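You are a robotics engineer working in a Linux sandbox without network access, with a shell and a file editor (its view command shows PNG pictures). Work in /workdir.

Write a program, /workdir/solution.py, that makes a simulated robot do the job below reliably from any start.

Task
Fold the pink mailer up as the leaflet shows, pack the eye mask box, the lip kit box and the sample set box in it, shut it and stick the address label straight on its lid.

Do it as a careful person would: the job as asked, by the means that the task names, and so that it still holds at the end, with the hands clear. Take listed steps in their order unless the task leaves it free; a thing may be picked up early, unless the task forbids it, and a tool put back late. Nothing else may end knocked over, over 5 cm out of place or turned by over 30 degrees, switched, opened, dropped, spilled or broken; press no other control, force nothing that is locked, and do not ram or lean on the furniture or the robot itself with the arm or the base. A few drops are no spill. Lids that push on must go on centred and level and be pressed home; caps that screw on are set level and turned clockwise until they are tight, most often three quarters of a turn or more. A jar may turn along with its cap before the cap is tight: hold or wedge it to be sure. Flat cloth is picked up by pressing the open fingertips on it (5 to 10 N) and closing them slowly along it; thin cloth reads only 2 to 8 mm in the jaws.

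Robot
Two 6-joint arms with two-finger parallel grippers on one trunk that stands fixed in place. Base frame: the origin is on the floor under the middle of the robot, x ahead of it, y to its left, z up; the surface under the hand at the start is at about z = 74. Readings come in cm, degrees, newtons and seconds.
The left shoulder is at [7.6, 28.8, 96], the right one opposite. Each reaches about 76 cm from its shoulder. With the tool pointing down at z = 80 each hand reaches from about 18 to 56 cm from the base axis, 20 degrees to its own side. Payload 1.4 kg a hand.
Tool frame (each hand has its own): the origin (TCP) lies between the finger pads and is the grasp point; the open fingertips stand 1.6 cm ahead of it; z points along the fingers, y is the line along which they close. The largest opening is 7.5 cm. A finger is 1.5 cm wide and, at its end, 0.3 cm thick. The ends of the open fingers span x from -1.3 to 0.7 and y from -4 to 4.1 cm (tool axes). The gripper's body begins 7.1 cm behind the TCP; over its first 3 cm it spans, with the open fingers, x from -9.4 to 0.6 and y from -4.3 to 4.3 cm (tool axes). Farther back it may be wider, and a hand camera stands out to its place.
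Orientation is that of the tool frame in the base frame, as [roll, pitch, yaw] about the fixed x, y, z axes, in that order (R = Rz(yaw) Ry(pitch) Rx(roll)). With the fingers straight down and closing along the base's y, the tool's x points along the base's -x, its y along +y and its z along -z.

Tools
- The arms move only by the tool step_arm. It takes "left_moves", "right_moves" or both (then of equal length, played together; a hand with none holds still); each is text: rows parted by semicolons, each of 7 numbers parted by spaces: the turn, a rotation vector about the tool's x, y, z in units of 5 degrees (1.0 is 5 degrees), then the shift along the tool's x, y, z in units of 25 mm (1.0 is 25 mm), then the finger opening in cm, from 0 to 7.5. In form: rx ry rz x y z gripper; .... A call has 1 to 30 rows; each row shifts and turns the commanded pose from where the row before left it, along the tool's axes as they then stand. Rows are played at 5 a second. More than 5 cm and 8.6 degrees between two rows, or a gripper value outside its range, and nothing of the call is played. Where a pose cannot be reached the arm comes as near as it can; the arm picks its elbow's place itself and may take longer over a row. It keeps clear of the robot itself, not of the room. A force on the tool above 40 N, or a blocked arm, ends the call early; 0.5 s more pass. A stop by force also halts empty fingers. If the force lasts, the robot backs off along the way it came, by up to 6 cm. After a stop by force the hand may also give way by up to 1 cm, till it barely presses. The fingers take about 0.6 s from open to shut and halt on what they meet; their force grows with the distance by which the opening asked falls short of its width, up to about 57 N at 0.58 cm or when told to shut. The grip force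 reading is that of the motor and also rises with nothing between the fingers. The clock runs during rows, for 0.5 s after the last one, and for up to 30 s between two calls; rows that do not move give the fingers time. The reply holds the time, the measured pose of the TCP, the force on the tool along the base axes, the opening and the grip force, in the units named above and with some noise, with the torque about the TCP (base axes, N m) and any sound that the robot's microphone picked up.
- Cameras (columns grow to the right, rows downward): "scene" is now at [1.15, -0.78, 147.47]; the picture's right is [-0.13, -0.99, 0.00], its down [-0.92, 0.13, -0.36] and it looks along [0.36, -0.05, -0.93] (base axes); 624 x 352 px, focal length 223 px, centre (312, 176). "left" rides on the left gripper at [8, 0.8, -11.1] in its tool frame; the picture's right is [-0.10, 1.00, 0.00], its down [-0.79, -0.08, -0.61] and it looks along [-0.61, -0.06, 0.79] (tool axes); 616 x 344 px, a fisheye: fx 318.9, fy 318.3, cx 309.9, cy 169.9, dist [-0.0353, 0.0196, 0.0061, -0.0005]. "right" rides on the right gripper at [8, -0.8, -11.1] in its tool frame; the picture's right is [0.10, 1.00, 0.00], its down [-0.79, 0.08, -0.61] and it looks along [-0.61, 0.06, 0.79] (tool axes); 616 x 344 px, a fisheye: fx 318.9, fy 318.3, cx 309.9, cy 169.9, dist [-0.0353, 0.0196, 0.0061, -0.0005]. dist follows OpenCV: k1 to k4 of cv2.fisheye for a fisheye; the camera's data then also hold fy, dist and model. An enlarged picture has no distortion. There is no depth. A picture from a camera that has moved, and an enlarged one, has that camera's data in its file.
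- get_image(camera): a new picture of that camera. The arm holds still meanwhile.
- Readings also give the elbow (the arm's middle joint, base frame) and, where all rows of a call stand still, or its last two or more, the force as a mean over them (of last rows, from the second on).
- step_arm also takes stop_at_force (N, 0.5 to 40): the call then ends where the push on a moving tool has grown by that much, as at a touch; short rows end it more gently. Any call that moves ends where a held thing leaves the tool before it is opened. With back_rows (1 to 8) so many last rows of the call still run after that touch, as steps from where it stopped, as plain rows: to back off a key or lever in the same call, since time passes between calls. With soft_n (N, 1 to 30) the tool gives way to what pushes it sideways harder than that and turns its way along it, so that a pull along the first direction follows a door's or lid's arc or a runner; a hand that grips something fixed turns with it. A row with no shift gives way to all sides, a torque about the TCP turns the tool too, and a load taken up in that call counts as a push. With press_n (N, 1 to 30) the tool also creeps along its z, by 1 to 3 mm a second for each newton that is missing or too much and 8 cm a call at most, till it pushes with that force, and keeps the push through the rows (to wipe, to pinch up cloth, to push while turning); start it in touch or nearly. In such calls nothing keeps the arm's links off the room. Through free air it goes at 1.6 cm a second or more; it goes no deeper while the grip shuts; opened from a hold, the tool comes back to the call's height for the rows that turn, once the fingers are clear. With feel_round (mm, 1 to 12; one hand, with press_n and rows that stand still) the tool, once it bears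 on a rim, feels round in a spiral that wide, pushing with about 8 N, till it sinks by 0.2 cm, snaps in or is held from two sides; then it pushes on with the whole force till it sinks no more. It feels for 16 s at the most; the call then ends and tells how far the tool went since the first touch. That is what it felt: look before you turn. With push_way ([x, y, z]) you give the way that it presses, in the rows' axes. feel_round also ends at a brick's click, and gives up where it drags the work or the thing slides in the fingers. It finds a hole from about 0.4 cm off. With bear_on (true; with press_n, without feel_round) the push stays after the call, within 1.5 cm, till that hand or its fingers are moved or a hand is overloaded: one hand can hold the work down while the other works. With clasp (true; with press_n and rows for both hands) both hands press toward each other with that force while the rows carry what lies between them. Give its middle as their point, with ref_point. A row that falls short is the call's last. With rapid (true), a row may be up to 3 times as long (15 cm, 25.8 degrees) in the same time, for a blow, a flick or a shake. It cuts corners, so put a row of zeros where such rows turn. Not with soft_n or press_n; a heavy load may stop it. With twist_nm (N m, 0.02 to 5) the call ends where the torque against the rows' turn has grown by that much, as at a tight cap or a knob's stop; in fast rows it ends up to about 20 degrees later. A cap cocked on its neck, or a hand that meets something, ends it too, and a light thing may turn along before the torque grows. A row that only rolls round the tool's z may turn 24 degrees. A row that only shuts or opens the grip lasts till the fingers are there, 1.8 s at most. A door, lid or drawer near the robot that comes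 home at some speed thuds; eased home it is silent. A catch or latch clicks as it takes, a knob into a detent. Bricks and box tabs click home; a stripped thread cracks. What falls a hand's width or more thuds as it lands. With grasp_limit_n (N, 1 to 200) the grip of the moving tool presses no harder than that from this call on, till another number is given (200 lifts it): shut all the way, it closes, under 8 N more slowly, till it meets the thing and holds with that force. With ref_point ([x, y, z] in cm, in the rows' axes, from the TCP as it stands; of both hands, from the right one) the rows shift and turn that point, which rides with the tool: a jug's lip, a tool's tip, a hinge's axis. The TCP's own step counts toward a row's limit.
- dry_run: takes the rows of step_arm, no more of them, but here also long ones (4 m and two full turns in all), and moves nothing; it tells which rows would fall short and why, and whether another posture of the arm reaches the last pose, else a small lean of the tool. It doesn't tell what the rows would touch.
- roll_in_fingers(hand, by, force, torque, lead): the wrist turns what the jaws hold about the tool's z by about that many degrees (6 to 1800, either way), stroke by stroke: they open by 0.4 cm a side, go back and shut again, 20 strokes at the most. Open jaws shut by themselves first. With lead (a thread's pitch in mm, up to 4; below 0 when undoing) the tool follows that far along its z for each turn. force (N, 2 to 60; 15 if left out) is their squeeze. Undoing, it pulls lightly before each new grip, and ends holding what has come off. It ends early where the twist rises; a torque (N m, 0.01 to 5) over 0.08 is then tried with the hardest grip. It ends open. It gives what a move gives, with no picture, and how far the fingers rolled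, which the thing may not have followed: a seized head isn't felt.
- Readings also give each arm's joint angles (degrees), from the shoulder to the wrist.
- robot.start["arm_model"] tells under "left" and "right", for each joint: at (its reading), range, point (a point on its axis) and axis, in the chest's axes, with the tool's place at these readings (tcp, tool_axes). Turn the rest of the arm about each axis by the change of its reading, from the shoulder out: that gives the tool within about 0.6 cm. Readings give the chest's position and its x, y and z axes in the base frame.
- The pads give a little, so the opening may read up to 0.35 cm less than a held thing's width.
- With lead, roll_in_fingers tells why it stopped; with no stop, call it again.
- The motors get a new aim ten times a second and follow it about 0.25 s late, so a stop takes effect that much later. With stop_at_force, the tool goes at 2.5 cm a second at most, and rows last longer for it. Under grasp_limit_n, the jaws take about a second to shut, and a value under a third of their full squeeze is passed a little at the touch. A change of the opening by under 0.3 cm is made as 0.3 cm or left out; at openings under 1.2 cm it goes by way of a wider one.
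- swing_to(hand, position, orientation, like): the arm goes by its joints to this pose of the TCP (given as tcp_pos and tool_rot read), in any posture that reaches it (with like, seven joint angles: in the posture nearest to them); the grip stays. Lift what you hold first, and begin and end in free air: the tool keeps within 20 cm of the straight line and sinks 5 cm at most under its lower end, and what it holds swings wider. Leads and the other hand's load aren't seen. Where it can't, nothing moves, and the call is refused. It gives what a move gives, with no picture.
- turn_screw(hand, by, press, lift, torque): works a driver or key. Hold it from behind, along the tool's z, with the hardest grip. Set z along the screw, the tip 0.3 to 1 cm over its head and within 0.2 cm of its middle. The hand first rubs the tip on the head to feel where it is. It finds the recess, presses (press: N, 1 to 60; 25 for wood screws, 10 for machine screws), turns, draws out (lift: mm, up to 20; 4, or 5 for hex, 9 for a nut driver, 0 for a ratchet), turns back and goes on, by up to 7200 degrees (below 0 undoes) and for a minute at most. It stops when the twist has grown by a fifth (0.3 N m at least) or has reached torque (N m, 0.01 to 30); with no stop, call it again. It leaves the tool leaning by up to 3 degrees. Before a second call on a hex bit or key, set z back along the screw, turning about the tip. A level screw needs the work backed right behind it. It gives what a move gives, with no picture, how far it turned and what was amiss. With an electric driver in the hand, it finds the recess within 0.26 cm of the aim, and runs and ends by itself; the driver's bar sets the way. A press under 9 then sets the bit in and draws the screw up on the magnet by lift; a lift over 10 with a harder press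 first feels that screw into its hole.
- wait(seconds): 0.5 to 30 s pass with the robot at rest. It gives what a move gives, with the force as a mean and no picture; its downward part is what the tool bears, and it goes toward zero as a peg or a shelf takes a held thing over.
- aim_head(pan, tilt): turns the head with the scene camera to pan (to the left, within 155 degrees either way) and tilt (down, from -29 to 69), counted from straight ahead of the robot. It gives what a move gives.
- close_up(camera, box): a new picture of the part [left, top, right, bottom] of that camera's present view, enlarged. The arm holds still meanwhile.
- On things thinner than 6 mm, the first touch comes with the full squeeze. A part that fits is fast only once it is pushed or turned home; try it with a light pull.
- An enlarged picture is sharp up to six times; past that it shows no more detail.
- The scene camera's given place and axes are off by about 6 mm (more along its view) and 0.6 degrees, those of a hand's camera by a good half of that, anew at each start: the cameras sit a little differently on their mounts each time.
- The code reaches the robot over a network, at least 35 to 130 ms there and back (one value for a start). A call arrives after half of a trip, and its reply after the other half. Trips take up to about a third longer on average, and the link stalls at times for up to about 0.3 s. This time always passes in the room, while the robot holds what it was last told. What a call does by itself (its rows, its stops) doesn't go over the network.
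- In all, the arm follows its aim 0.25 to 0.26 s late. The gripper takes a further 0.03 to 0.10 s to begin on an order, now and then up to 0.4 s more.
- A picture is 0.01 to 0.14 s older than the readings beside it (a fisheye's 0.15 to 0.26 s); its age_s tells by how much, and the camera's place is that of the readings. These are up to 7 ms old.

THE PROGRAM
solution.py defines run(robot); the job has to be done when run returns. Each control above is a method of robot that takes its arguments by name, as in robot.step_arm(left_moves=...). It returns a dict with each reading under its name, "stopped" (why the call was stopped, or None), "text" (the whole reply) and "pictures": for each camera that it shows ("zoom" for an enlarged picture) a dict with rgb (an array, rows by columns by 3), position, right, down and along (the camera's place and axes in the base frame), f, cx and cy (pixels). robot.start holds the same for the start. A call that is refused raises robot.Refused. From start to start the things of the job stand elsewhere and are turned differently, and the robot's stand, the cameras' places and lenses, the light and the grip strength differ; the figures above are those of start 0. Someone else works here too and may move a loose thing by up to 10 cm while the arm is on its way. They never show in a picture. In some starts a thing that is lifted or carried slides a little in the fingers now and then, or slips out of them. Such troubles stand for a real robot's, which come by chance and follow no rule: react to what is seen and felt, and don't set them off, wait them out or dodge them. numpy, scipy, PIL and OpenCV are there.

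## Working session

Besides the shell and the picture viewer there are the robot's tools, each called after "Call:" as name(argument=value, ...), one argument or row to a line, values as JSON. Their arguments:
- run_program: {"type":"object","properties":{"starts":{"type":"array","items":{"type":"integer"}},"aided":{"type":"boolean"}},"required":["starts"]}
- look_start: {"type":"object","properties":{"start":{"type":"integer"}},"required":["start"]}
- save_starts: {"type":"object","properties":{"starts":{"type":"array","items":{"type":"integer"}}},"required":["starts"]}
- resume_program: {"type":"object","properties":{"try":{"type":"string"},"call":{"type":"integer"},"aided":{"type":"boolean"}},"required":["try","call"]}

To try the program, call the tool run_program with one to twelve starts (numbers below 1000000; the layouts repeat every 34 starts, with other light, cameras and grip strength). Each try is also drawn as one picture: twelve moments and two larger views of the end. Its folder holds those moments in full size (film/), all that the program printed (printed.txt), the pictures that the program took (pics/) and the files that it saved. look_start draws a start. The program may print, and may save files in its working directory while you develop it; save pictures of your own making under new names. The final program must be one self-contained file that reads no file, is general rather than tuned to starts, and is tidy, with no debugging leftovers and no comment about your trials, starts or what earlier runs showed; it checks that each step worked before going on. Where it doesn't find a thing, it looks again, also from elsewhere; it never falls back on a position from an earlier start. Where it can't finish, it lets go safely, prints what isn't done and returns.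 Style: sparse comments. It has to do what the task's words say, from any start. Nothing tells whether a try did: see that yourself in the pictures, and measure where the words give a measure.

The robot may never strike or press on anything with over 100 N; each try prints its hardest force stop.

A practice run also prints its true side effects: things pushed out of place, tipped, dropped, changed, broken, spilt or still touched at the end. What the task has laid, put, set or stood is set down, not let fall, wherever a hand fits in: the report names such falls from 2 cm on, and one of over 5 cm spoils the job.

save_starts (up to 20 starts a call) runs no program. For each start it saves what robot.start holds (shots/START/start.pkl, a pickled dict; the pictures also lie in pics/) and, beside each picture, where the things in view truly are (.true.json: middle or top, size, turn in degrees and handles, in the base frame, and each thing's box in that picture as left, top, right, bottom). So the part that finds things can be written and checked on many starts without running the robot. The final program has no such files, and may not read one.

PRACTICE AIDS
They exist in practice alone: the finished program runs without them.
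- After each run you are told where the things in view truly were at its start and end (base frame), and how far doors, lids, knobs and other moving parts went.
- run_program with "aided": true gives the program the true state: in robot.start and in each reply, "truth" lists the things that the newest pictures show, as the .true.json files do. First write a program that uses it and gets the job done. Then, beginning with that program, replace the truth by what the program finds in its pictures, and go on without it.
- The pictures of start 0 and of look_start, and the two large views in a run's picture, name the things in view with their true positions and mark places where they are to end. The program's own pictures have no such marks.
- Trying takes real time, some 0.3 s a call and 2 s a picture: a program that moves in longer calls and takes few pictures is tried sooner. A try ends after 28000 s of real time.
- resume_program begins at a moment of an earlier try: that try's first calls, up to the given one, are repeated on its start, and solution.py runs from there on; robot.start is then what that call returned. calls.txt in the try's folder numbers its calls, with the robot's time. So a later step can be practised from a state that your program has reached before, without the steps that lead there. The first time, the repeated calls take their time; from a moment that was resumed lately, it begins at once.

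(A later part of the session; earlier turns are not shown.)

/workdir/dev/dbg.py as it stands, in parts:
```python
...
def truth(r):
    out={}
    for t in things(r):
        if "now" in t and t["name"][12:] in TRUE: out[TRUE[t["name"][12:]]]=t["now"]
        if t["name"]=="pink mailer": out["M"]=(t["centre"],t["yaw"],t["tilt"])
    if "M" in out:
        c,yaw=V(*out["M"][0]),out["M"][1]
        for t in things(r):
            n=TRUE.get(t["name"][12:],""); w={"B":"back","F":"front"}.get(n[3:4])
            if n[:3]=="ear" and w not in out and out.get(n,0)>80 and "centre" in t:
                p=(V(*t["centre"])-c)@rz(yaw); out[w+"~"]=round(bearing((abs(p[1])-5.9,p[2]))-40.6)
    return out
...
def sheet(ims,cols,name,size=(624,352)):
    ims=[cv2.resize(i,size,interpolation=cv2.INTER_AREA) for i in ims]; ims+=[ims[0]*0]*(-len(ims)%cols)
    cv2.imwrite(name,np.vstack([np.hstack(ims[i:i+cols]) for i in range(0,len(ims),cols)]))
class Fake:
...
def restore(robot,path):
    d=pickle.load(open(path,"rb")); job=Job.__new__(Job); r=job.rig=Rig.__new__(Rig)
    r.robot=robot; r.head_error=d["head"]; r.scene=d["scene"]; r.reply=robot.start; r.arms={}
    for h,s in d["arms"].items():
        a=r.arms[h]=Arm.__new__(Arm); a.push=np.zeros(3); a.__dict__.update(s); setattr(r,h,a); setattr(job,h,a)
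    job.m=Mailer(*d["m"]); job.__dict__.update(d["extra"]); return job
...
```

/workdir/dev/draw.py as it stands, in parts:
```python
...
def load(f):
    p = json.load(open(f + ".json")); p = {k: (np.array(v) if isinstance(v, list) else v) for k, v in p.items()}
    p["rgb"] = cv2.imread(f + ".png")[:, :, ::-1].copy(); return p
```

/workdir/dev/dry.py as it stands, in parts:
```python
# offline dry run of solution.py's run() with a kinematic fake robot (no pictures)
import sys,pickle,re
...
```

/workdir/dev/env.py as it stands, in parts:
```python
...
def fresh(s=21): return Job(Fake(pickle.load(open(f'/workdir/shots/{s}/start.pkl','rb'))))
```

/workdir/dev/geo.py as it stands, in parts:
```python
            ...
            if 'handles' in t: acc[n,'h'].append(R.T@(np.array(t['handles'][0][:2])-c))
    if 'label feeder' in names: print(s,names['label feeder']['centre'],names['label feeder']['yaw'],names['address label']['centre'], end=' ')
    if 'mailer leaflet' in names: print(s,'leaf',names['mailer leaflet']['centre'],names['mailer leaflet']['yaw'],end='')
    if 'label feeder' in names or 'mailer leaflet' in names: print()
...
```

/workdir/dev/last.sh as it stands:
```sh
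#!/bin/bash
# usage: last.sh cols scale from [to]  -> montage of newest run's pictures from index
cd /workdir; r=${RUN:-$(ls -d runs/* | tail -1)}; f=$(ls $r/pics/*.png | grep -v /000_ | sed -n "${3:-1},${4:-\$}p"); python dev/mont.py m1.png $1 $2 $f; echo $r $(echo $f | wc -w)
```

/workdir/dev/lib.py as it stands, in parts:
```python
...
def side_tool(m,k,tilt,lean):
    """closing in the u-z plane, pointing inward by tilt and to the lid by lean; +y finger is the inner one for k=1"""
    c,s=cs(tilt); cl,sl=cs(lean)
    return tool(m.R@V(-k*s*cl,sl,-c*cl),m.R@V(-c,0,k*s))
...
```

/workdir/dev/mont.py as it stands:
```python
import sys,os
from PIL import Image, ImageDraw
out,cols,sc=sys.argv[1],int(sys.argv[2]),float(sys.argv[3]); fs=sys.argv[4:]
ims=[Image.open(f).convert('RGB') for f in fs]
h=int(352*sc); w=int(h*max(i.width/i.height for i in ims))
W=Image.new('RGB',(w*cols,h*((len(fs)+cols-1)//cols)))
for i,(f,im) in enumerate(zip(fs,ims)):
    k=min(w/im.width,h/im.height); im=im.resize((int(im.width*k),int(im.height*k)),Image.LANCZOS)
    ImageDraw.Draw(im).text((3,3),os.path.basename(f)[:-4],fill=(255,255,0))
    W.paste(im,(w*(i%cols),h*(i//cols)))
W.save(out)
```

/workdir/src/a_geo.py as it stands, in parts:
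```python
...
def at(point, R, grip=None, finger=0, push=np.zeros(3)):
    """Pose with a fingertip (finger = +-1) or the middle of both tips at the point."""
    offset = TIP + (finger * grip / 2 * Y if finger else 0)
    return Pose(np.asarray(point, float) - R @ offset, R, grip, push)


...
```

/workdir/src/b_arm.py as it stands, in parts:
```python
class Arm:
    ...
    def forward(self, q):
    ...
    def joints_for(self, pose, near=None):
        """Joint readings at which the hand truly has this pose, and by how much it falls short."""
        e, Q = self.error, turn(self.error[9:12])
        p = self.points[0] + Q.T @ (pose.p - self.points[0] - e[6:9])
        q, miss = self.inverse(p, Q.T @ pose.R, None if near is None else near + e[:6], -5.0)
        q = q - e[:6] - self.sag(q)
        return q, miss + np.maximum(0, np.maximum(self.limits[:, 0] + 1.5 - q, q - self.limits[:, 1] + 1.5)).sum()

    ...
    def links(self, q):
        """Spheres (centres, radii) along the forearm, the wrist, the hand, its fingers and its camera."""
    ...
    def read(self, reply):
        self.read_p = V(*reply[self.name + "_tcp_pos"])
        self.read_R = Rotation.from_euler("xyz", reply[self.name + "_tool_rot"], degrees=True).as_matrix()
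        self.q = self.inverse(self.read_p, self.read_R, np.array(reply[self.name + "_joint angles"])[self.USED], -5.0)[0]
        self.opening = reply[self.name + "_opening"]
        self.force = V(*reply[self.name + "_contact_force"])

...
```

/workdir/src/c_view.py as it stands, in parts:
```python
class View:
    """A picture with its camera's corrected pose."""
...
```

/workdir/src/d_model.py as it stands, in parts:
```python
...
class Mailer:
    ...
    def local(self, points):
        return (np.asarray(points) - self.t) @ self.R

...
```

```bash
cd /workdir && cut -c1-230 runs/055_start4/printed.txt | head -22; dev/last.sh 4 0.75
```

```text
grip 49.7
SEE 137  {'M': ([41.4, -0.3, 74.2], -94.0, 0), 'earFR': 87.6, 'earBR': 88.0, 'front': 89.0, 'back': 92.2, 'wingR': -9.9, 'lid': -1.0}
   FIT [40.68 -0.82 74.  ] -93.9 tilt 0 {'front': (89, 2.0), 'back': (92, 0.8), 'lid': (-1, 1.0)} 0.65 167
SEE 139  {'M': ([39.1, -7.1, 74.2], -89.0, 1), 'earFR': 88.2, 'earBR': 88.5, 'front': 88.8, 'back': 92.0, 'wingR': -9.9, 'lid': -1.0, 'earFL': 1.1}
   FIT [38.3  -7.53 74.  ] -89.3 tilt 0 {'front': (89, 2.0), 'back': (92, 0.7), 'lid': (-2, 1.0)} 0.6 154
 [141] left tip [-6.23  4.84  1.02] goal [-5.49  5.33  1.92] F [-3.63 -2.45  1.7 ] dq [-0.32  0.28  0.79  0.84  0.13  0.01] open 0.0
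SEE 142  {'M': ([39.6, -7.5, 74.1], -91.0, 0), 'earBL': 146.0, 'earFR': 88.3, 'earBR': 88.8, 'back': 91.7, 'earFL': 1.1, 'front~': 89}
   NOTE 146 the left forearm leant on something, up to 9 N
front [146] left tip [-7.65 -4.25  3.29] goal [-5.41 -5.31  3.79] F [-1.78  1.62 -0.1 ] dq [-2.88  0.22  0.47  1.37  1.08 -0.78] open 0.0
SEE 147  {'M': ([39.2, -8.1, 74.2], -88.0, 1), 'earFL': 100.7, 'earFR': 92.3, 'earBR': 92.0, 'earBL': 81.7, 'front': 88.3, 'back': 91.8}
   NOTE 148 the left forearm leant on something, up to 9 N
   NOTE 149 the left forearm leant on something, up to 8 N
SEE 150  {'M': ([39.5, -8.0, 74.1], -89.0, 0), 'earFR': 91.1, 'earBR': 91.0, 'front': 88.3, 'back': 91.7, 'wingR': -9.9, 'earFL': 54.3}
   FIT [38.71 -8.54 74.  ] -89.2 tilt 0 {'front': (89, 2.0), 'back': (92, 0.9), 'lid': (-2, 1.5), 'earBL': (90, 8.0), 'earFL': (90, 8.0)} 0.5 93
SAVED leftears after call 150 t None
SEE 152  {'M': ([39.5, -7.5, 78.1], -88.0, 1), 'earFR': 90.2, 'earBR': 90.2, 'front': 88.2, 'back': 91.7, 'earFL': 54.3}
   NOTE 153 stops so far: 1, the hardest at 49 N
   NOTE 153 stopped in row 10 (left hand): the force on the tool passed its limit at 49 N (the readings are from after the stop); the commanded pose is now the measured one
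PEEK 154  {'M': ([39.5, -7.5, 78.1], -88.0, 1), 'earFR': 90.2, 'earBR': 90.1, 'front': 88.2, 'back': 91.7, 'wingR': -9.9}
   NOTE 155 stops so far: 1, the hardest at 49 N
SEE 156  {'M': ([38.9, -7.5, 74.1], -88.0, 0), 'earFR': 90.7, 'earBR': 90.7, 'front': 88.2, 'back': 91.8, 'wingR': -9.9}
SAVED under after call 156 t None
runs/055_start4 18
```

View /workdir/m1.png

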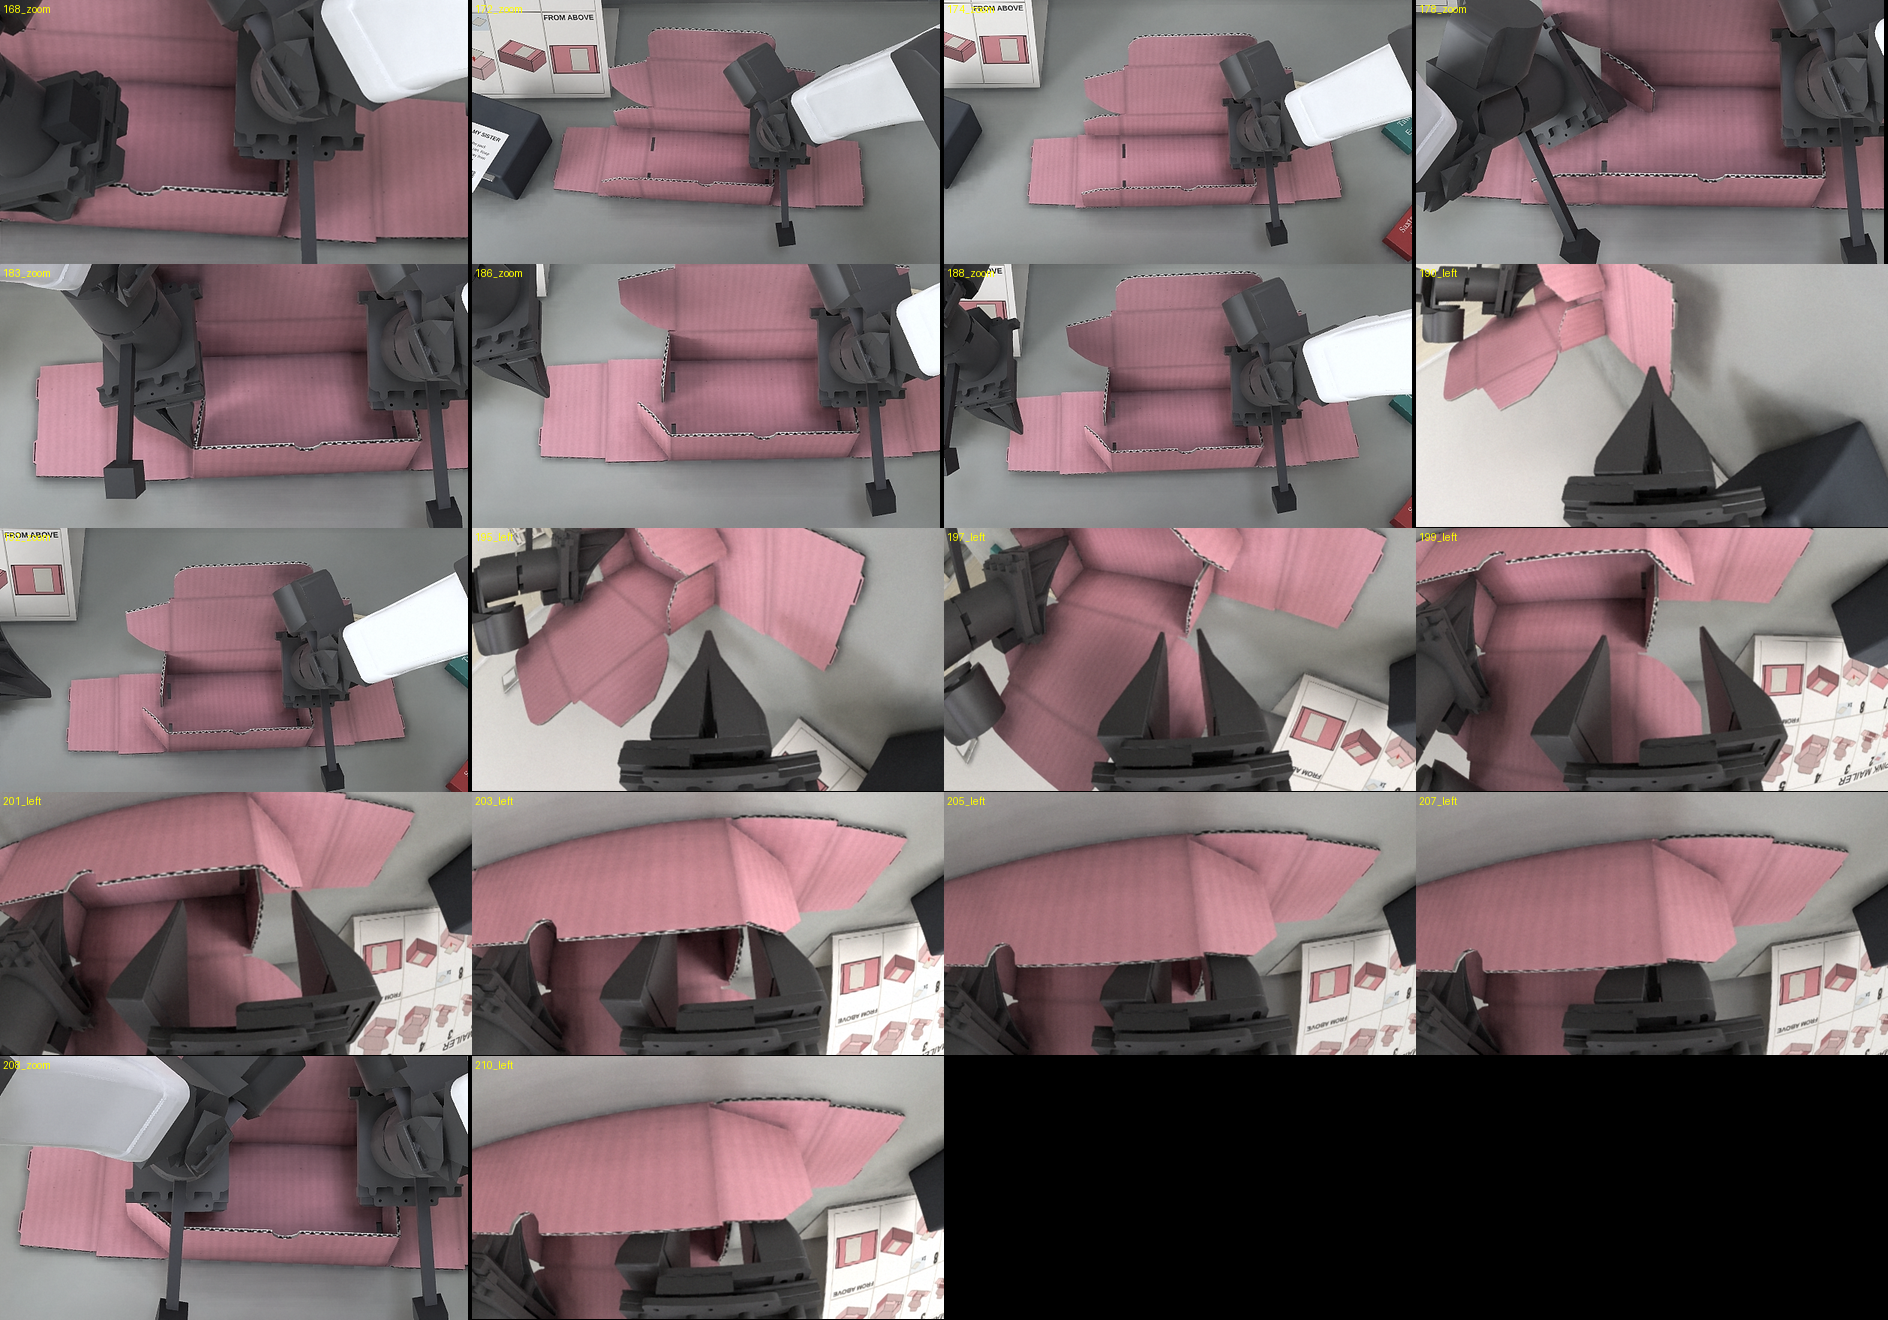

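```bash
cd /workdir && cat dev/env.py; grep -E "^(14[4-9]|153) " runs/055_start4/calls.txt | cut -c1-100; cat > dev/t.py <<'EOF'
exec(open('/workdir/dev/env.py').read())
job=restore(Fake(None),"/workdir/runs/055_start4/leftears.pkl"); L,Rt=job.left,job.right; m=job.m
A=at(m(-7.65,-4.25,3.29),side_tool(m,-1,20,0),0); q,_=L.joints_for(A); print(q)
p,R,pts,ax=L.forward(q)
print(m.local(pts)); print(ax@m.R); print((pts-p)@R)
print(m.local(L.links(q)[0])[[0,6,7,13,14,20,21,27,28,34]])
EOF
python dev/t.py; python - <<'EOF'
import cv2
im=cv2.imread('/workdir/runs/055_start4/pics/183_zoom.png'); 
import glob
f=sorted(glob.glob('/workdir/runs/055_start4/film/*')); print(f)
EOF
```

```text
import glob
for f in sorted(glob.glob('/workdir/src/[a-y]_*.py')): exec(open(f).read())
exec(open('/workdir/dev/dbg.py').read())
def fresh(s=21): return Job(Fake(pickle.load(open(f'/workdir/shots/{s}/start.pkl','rb'))))
144 436.1 s step_arm
145 438.3 s step_arm
146 441.7 s step_arm
147 441.8 s close_up
148 443.4 s wait
149 446.4 s step_arm
153 450.6 s step_arm
['/workdir/runs/055_start4/film/00_345s.png', '/workdir/runs/055_start4/film/01_364s.png', '/workdir/runs/055_start4/film/02_364s.png', '/workdir/runs/055_start4/film/03_385s.png', '/workdir/runs/055_start4/film/04_385s.png', '/workdir/runs/055_start4/film/05_408s.png', '/workdir/runs/055_start4/film/06_408s.png', '/workdir/runs/055_start4/film/07_431s.png', '/workdir/runs/055_start4/film/08_431s.png', '/workdir/runs/055_start4/film/09_454s.png', '/workdir/runs/055_start4/film/10_454s.png', '/workdir/runs/055_start4/film/11_466s.png']Traceback (most recent call last):
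  File "/workdir/dev/t.py", line 3, in <module>
    A=at(m(-7.65,-4.25,3.29),side_tool(m,-1,20,0),0); q,_=L.joints_for(A); print(q)
                             ^^^^^^^^^
NameError: name 'side_tool' is not defined
```

```bash
cd /workdir && echo "exec(open('/workdir/dev/lib.py').read())" >> dev/env.py; python dev/t.py; python - <<'EOF'
import cv2,numpy as np
a=cv2.imread('/workdir/runs/055_start4/film/08_431s.png'); b=cv2.imread('/workdir/runs/055_start4/film/09_454s.png'); c=cv2.imread('/workdir/runs/055_start4/pics/183_zoom.png')
print(a.shape,c.shape)
h,w=a.shape[:2]
f=lambda i:cv2.resize(i[int(h*.1):int(h*.65),int(w*.2):int(w*.8)],(624,352),interpolation=cv2.INTER_CUBIC)
cv2.imwrite('/workdir/m1.png',np.hstack([f(a),f(b),cv2.resize(c,(624,352))]))
EOF
```

```text
[36.04 40.13 98.97 27.93 74.15 44.23]
[[-39.   -32.16  17.93]
 [-37.8  -30.56  22.02]
 [-27.58 -16.94  42.2 ]
 [-15.26  -0.47  27.6 ]
 [-11.96   3.94  21.26]
 [-13.04   0.89  17.08]]
[[-0.   -0.   -1.  ]
 [-0.8   0.6   0.  ]
 [-0.8   0.6   0.  ]
 [-0.8   0.6   0.  ]
 [ 0.58  0.78  0.22]
 [-0.35 -0.01  0.94]]
[[ 26.11  27.09 -23.21]
 [ 24.72  24.39 -26.62]
 [ 12.62   6.56 -41.86]
 [ -2.99  -1.45 -23.75]
 [ -7.24  -2.75 -16.62]
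 [ -4.4   -0.   -13.1 ]]
[[-27.58 -16.94  42.2 ]
 [-15.26  -0.47  27.6 ]
 [-15.26  -0.47  27.6 ]
 [-11.96   3.94  21.26]
 [-14.83   0.24  22.06]
 [-11.61   0.92  13.23]
 [-10.09  -0.44   9.52]
 [ -7.52  -3.37   3.4 ]
 [-12.94  -3.51  18.03]
 [-11.46 -11.95  16.37]]
(400, 640, 3) (352, 624, 3)
```

View /workdir/m1.png

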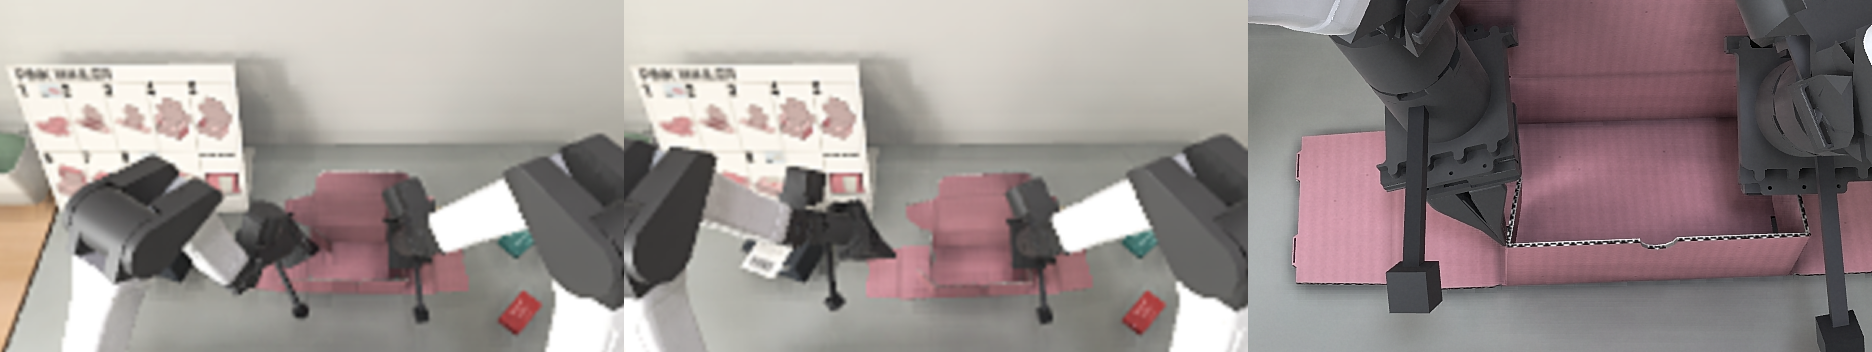

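```bash
cd /workdir && cat > dev/lay.py <<'EOF'
exec(open('/workdir/dev/env.py').read())
import glob
ims=[]
for s in range(34):
    st=pickle.load(open(f'shots/{s}/start.pkl','rb'))
    T={}
    for f in glob.glob(f'shots/{s}/pics/*.true.json'):
        d=json.load(open(f)); 
        for t in (d['things'] if isinstance(d,dict) else d): T[t['name']]=t
    if s==0: print(list(T)); print(T['label feeder'],T['mailer leaflet'],T['address label'],T['eye mask box'],T['pink mailer inside top'])
    job=fresh(s); v=View(st['pictures']['scene'],job.rig)
    xs=np.arange(95,5,-0.4); ys=np.arange(75,-75,-0.4)
    P=np.stack([*np.meshgrid(xs,ys,indexing='ij'),np.full((len(xs),len(ys)),74.)],-1)
    px=v.px(P).astype(np.float32); im=cv2.remap(np.ascontiguousarray(v.pic['rgb'][:,:,::-1]),px[...,0],px[...,1],cv2.INTER_LINEAR)
    c=lambda x,y:(int((75-y)/0.4),int((95-x)/0.4))
    for x in (20,40,60): cv2.line(im,c(x,75),c(x,-75),(0,255,0),1)
    for y in (-60,-40,-20,0,20,40): cv2.line(im,c(95,y),c(5,y),(0,255,0),1)
    cv2.putText(im,str(s),(4,20),0,.7,(0,0,255),2)
    ims.append(im)
    def cen(n): t=T.get(n); return None if not t else (*np.round(t['centre'][:2]).astype(int).tolist(),int(t['yaw']))
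    print(s,"M",cen('pink mailer'),"F",cen('label feeder'),"Lf",cen('mailer leaflet'),"B",[cen(n) for n in('eye mask box','lip kit box','sample set box')])
sheet(ims,6,'m1.png',(330,198))
EOF
python dev/lay.py
```

```text
['pink mailer', 'eye mask box', 'pink mailer inside', 'lip kit box', 'sample set box', 'address label', 'pink mailer back wall', 'pink mailer front wall', 'pink mailer left outer wall', 'pink mailer right outer wall', 'pink mailer left back ear', 'pink mailer right back ear', 'pink mailer left front ear', 'pink mailer left wall top', 'pink mailer right front ear', 'pink mailer lid']Traceback (most recent call last):
  File "/workdir/dev/lay.py", line 10, in <module>
    if s==0: print(list(T)); print(T['label feeder'],T['mailer leaflet'],T['address label'],T['eye mask box'],T['pink mailer inside top'])
                                   ~^^^^^^^^^^^^^^^^
KeyError: 'label feeder'
```

View /workdir/m1.png

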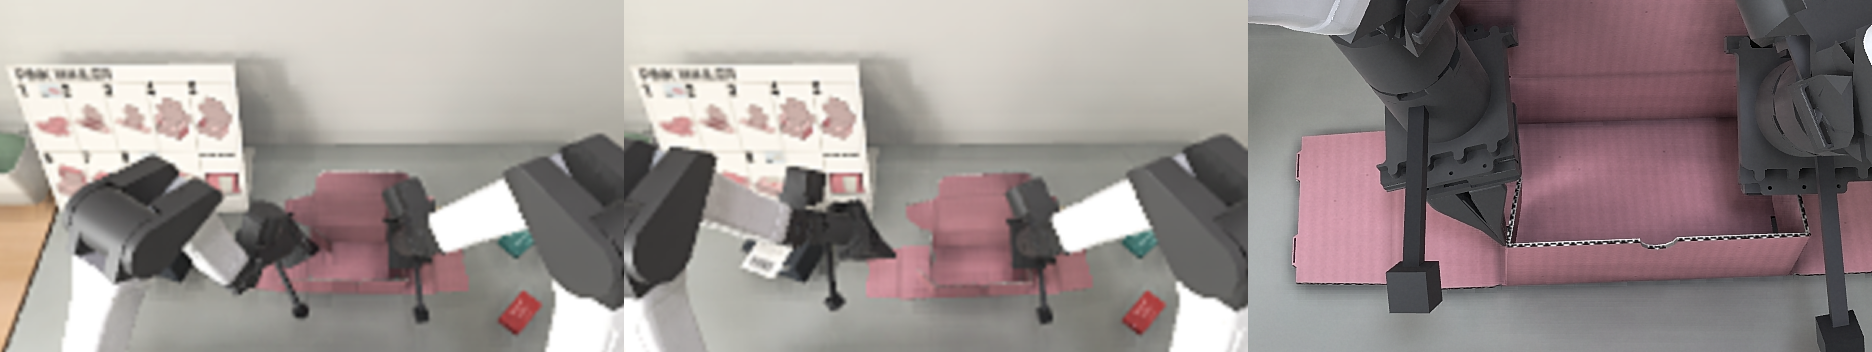

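```bash
cd /workdir && sed -i 's/    if s==0: print(list(T)).*/    if s==0: print(T["address label"],T["eye mask box"],T["pink mailer inside"])/; s/"F",cen(.label feeder.),"Lf",cen(.mailer leaflet.)/"Lb",cen("address label")/' dev/lay.py; python dev/lay.py
```

```text
{'name': 'address label', 'centre': [21.4, 38.8, 81.5], 'size': [7.0, 9.5, 0.0], 'yaw': -83.0, 'tilt': 0, 'foot_top_z': [81.4, 81.6], 'box': [543, -138, 649, 11]} {'name': 'eye mask box', 'centre': [32.4, -26.6, 74.8], 'size': [9.2, 5.2, 1.6], 'yaw': 145.0, 'tilt': 0, 'foot_top_z': [74.0, 75.6], 'box': [36, 49, 87, 132]} {'name': 'pink mailer inside', 'top': [31.2, 7.2, 74.3], 'size': [14.2, 9.1], 'yaw': -103.0}
0 M (31, 7, -103) Lb (21, 39, -83) B [(32, -27, 145), (26, -44, -168), (51, -23, -83)]
1 M (44, 12, -94) Lb (38, 45, -112) B [(36, -21, -5), (53, -34, 164), (54, -12, -136)]
2 M (38, 0, -75) Lb (47, 41, -82) B [(32, -23, -128), (46, -30, -76), (67, -17, 161)]
3 M (42, 3, 124) Lb (30, 32, -87) B [(24, -31, 8), (45, -27, -180), (55, -25, -53)]
4 M (37, -5, -91) Lb (39, 32, -111) B [(46, -43, -52), (29, -38, -45), (51, -26, 76)]
5 M (33, -2, -109) Lb (31, 36, -103) B [(24, -36, 22), (36, -30, -155), (53, -34, -57)]
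6 M (24, 6, -94) Lb (30, 43, -116) B [(40, -33, -136), (24, -39, -130), (33, -16, 48)]
7 M (31, 11, -86) Lb (40, 49, -55) B [(52, -9, -11), (30, -30, -5), (46, -24, -78)]
8 M (47, -5, -7) Lb (37, 44, -91) B [(31, -37, -133), (45, -32, 125), (35, -22, 162)]
9 M (44, 5, -77) Lb (44, 50, -95) B [(36, -18, 75), (49, -35, 86), (58, -30, 117)]
10 M (34, 20, -98) Lb (35, 56, -57) B [(31, -13, 109), (32, -26, -60), (55, -2, 85)]
11 M (32, 9, -102) Lb (25, 46, -114) B [(34, -26, 163), (39, -15, -117), (58, -20, -55)]
12 M (39, 6, -127) Lb (24, 45, -78) B [(32, -35, -57), (46, -26, 126), (32, -23, -89)]
13 M (41, 2, -96) Lb (40, 36, -91) B [(38, -35, 92), (47, -30, 76), (56, -31, -32)]
14 M (36, 6, -109) Lb (45, 47, -76) B [(32, -29, -92), (56, -36, -119), (47, -22, 94)]
15 M (36, 5, -76) Lb (33, 38, -75) B [(37, -26, -53), (51, -26, 109), (56, -16, 99)]
16 M (38, 2, -108) Lb (33, 37, -114) B [(42, -28, 6), (44, -39, -135), (62, -21, -142)]
17 M (41, 7, -66) Lb (40, 46, -56) B [(37, -19, 92), (62, -13, -64), (59, -24, 10)]
18 M (34, -5, -96) Lb (29, 32, -53) B [(49, -32, 175), (36, -50, 131), (28, -38, 145)]
19 M (42, 10, -98) Lb (39, 47, -83) B [(54, -14, 94), (43, -39, 141), (35, -23, -170)]
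20 M (41, 10, -104) Lb (47, 39, -87) B [(49, -20, -33), (38, -43, -147), (54, -29, 179)]
21 M (40, -8, -91) Lb (47, 31, -76) B [(45, -43, -47), (52, -28, -44), (63, -27, -10)]
22 M (36, 2, -107) Lb (41, 33, -60) B [(26, -28, -86), (37, -47, 174), (37, -34, 27)]
23 M (40, 3, -83) Lb (30, 33, -54) B [(34, -31, -110), (35, -45, -157), (50, -29, 48)]
24 M (34, 9, -120) Lb (34, 50, -67) B [(35, -24, 118), (30, -38, 23), (54, -21, 42)]
25 M (38, 12, -115) Lb (32, 46, -105) B [(31, -30, -85), (62, -12, -166), (42, -24, -168)]
26 M (40, -3, -104) Lb (35, 40, -58) B [(54, -32, 105), (42, -44, -42), (27, -35, -44)]
27 M (38, 16, -99) Lb (37, 50, -101) B [(49, -7, -161), (32, -20, -113), (62, -26, 149)]
28 M (37, -3, -146) Lb (27, 40, -120) B [(25, -34, 165), (43, -38, -53), (35, -34, -89)]
29 M (28, 22, -104) Lb (28, 56, -119) B [(25, -15, -15), (52, -25, 41), (41, -12, -42)]
30 M (40, 3, -101) Lb (49, 36, -64) B [(63, -18, 13), (62, -38, 35), (52, -30, -93)]
31 M (32, -7, -84) Lb (28, 41, -98) B [(27, -36, -41), (55, -41, -113), (59, -26, 40)]
32 M (38, -10, 4) Lb (32, 38, -90) B [(30, -41, 5), (49, -30, -54), (35, -30, 167)]
33 M (36, 11, -106) Lb (29, 40, -58) B [(60, -13, -96), (27, -39, -107), (32, -27, 175)]
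```

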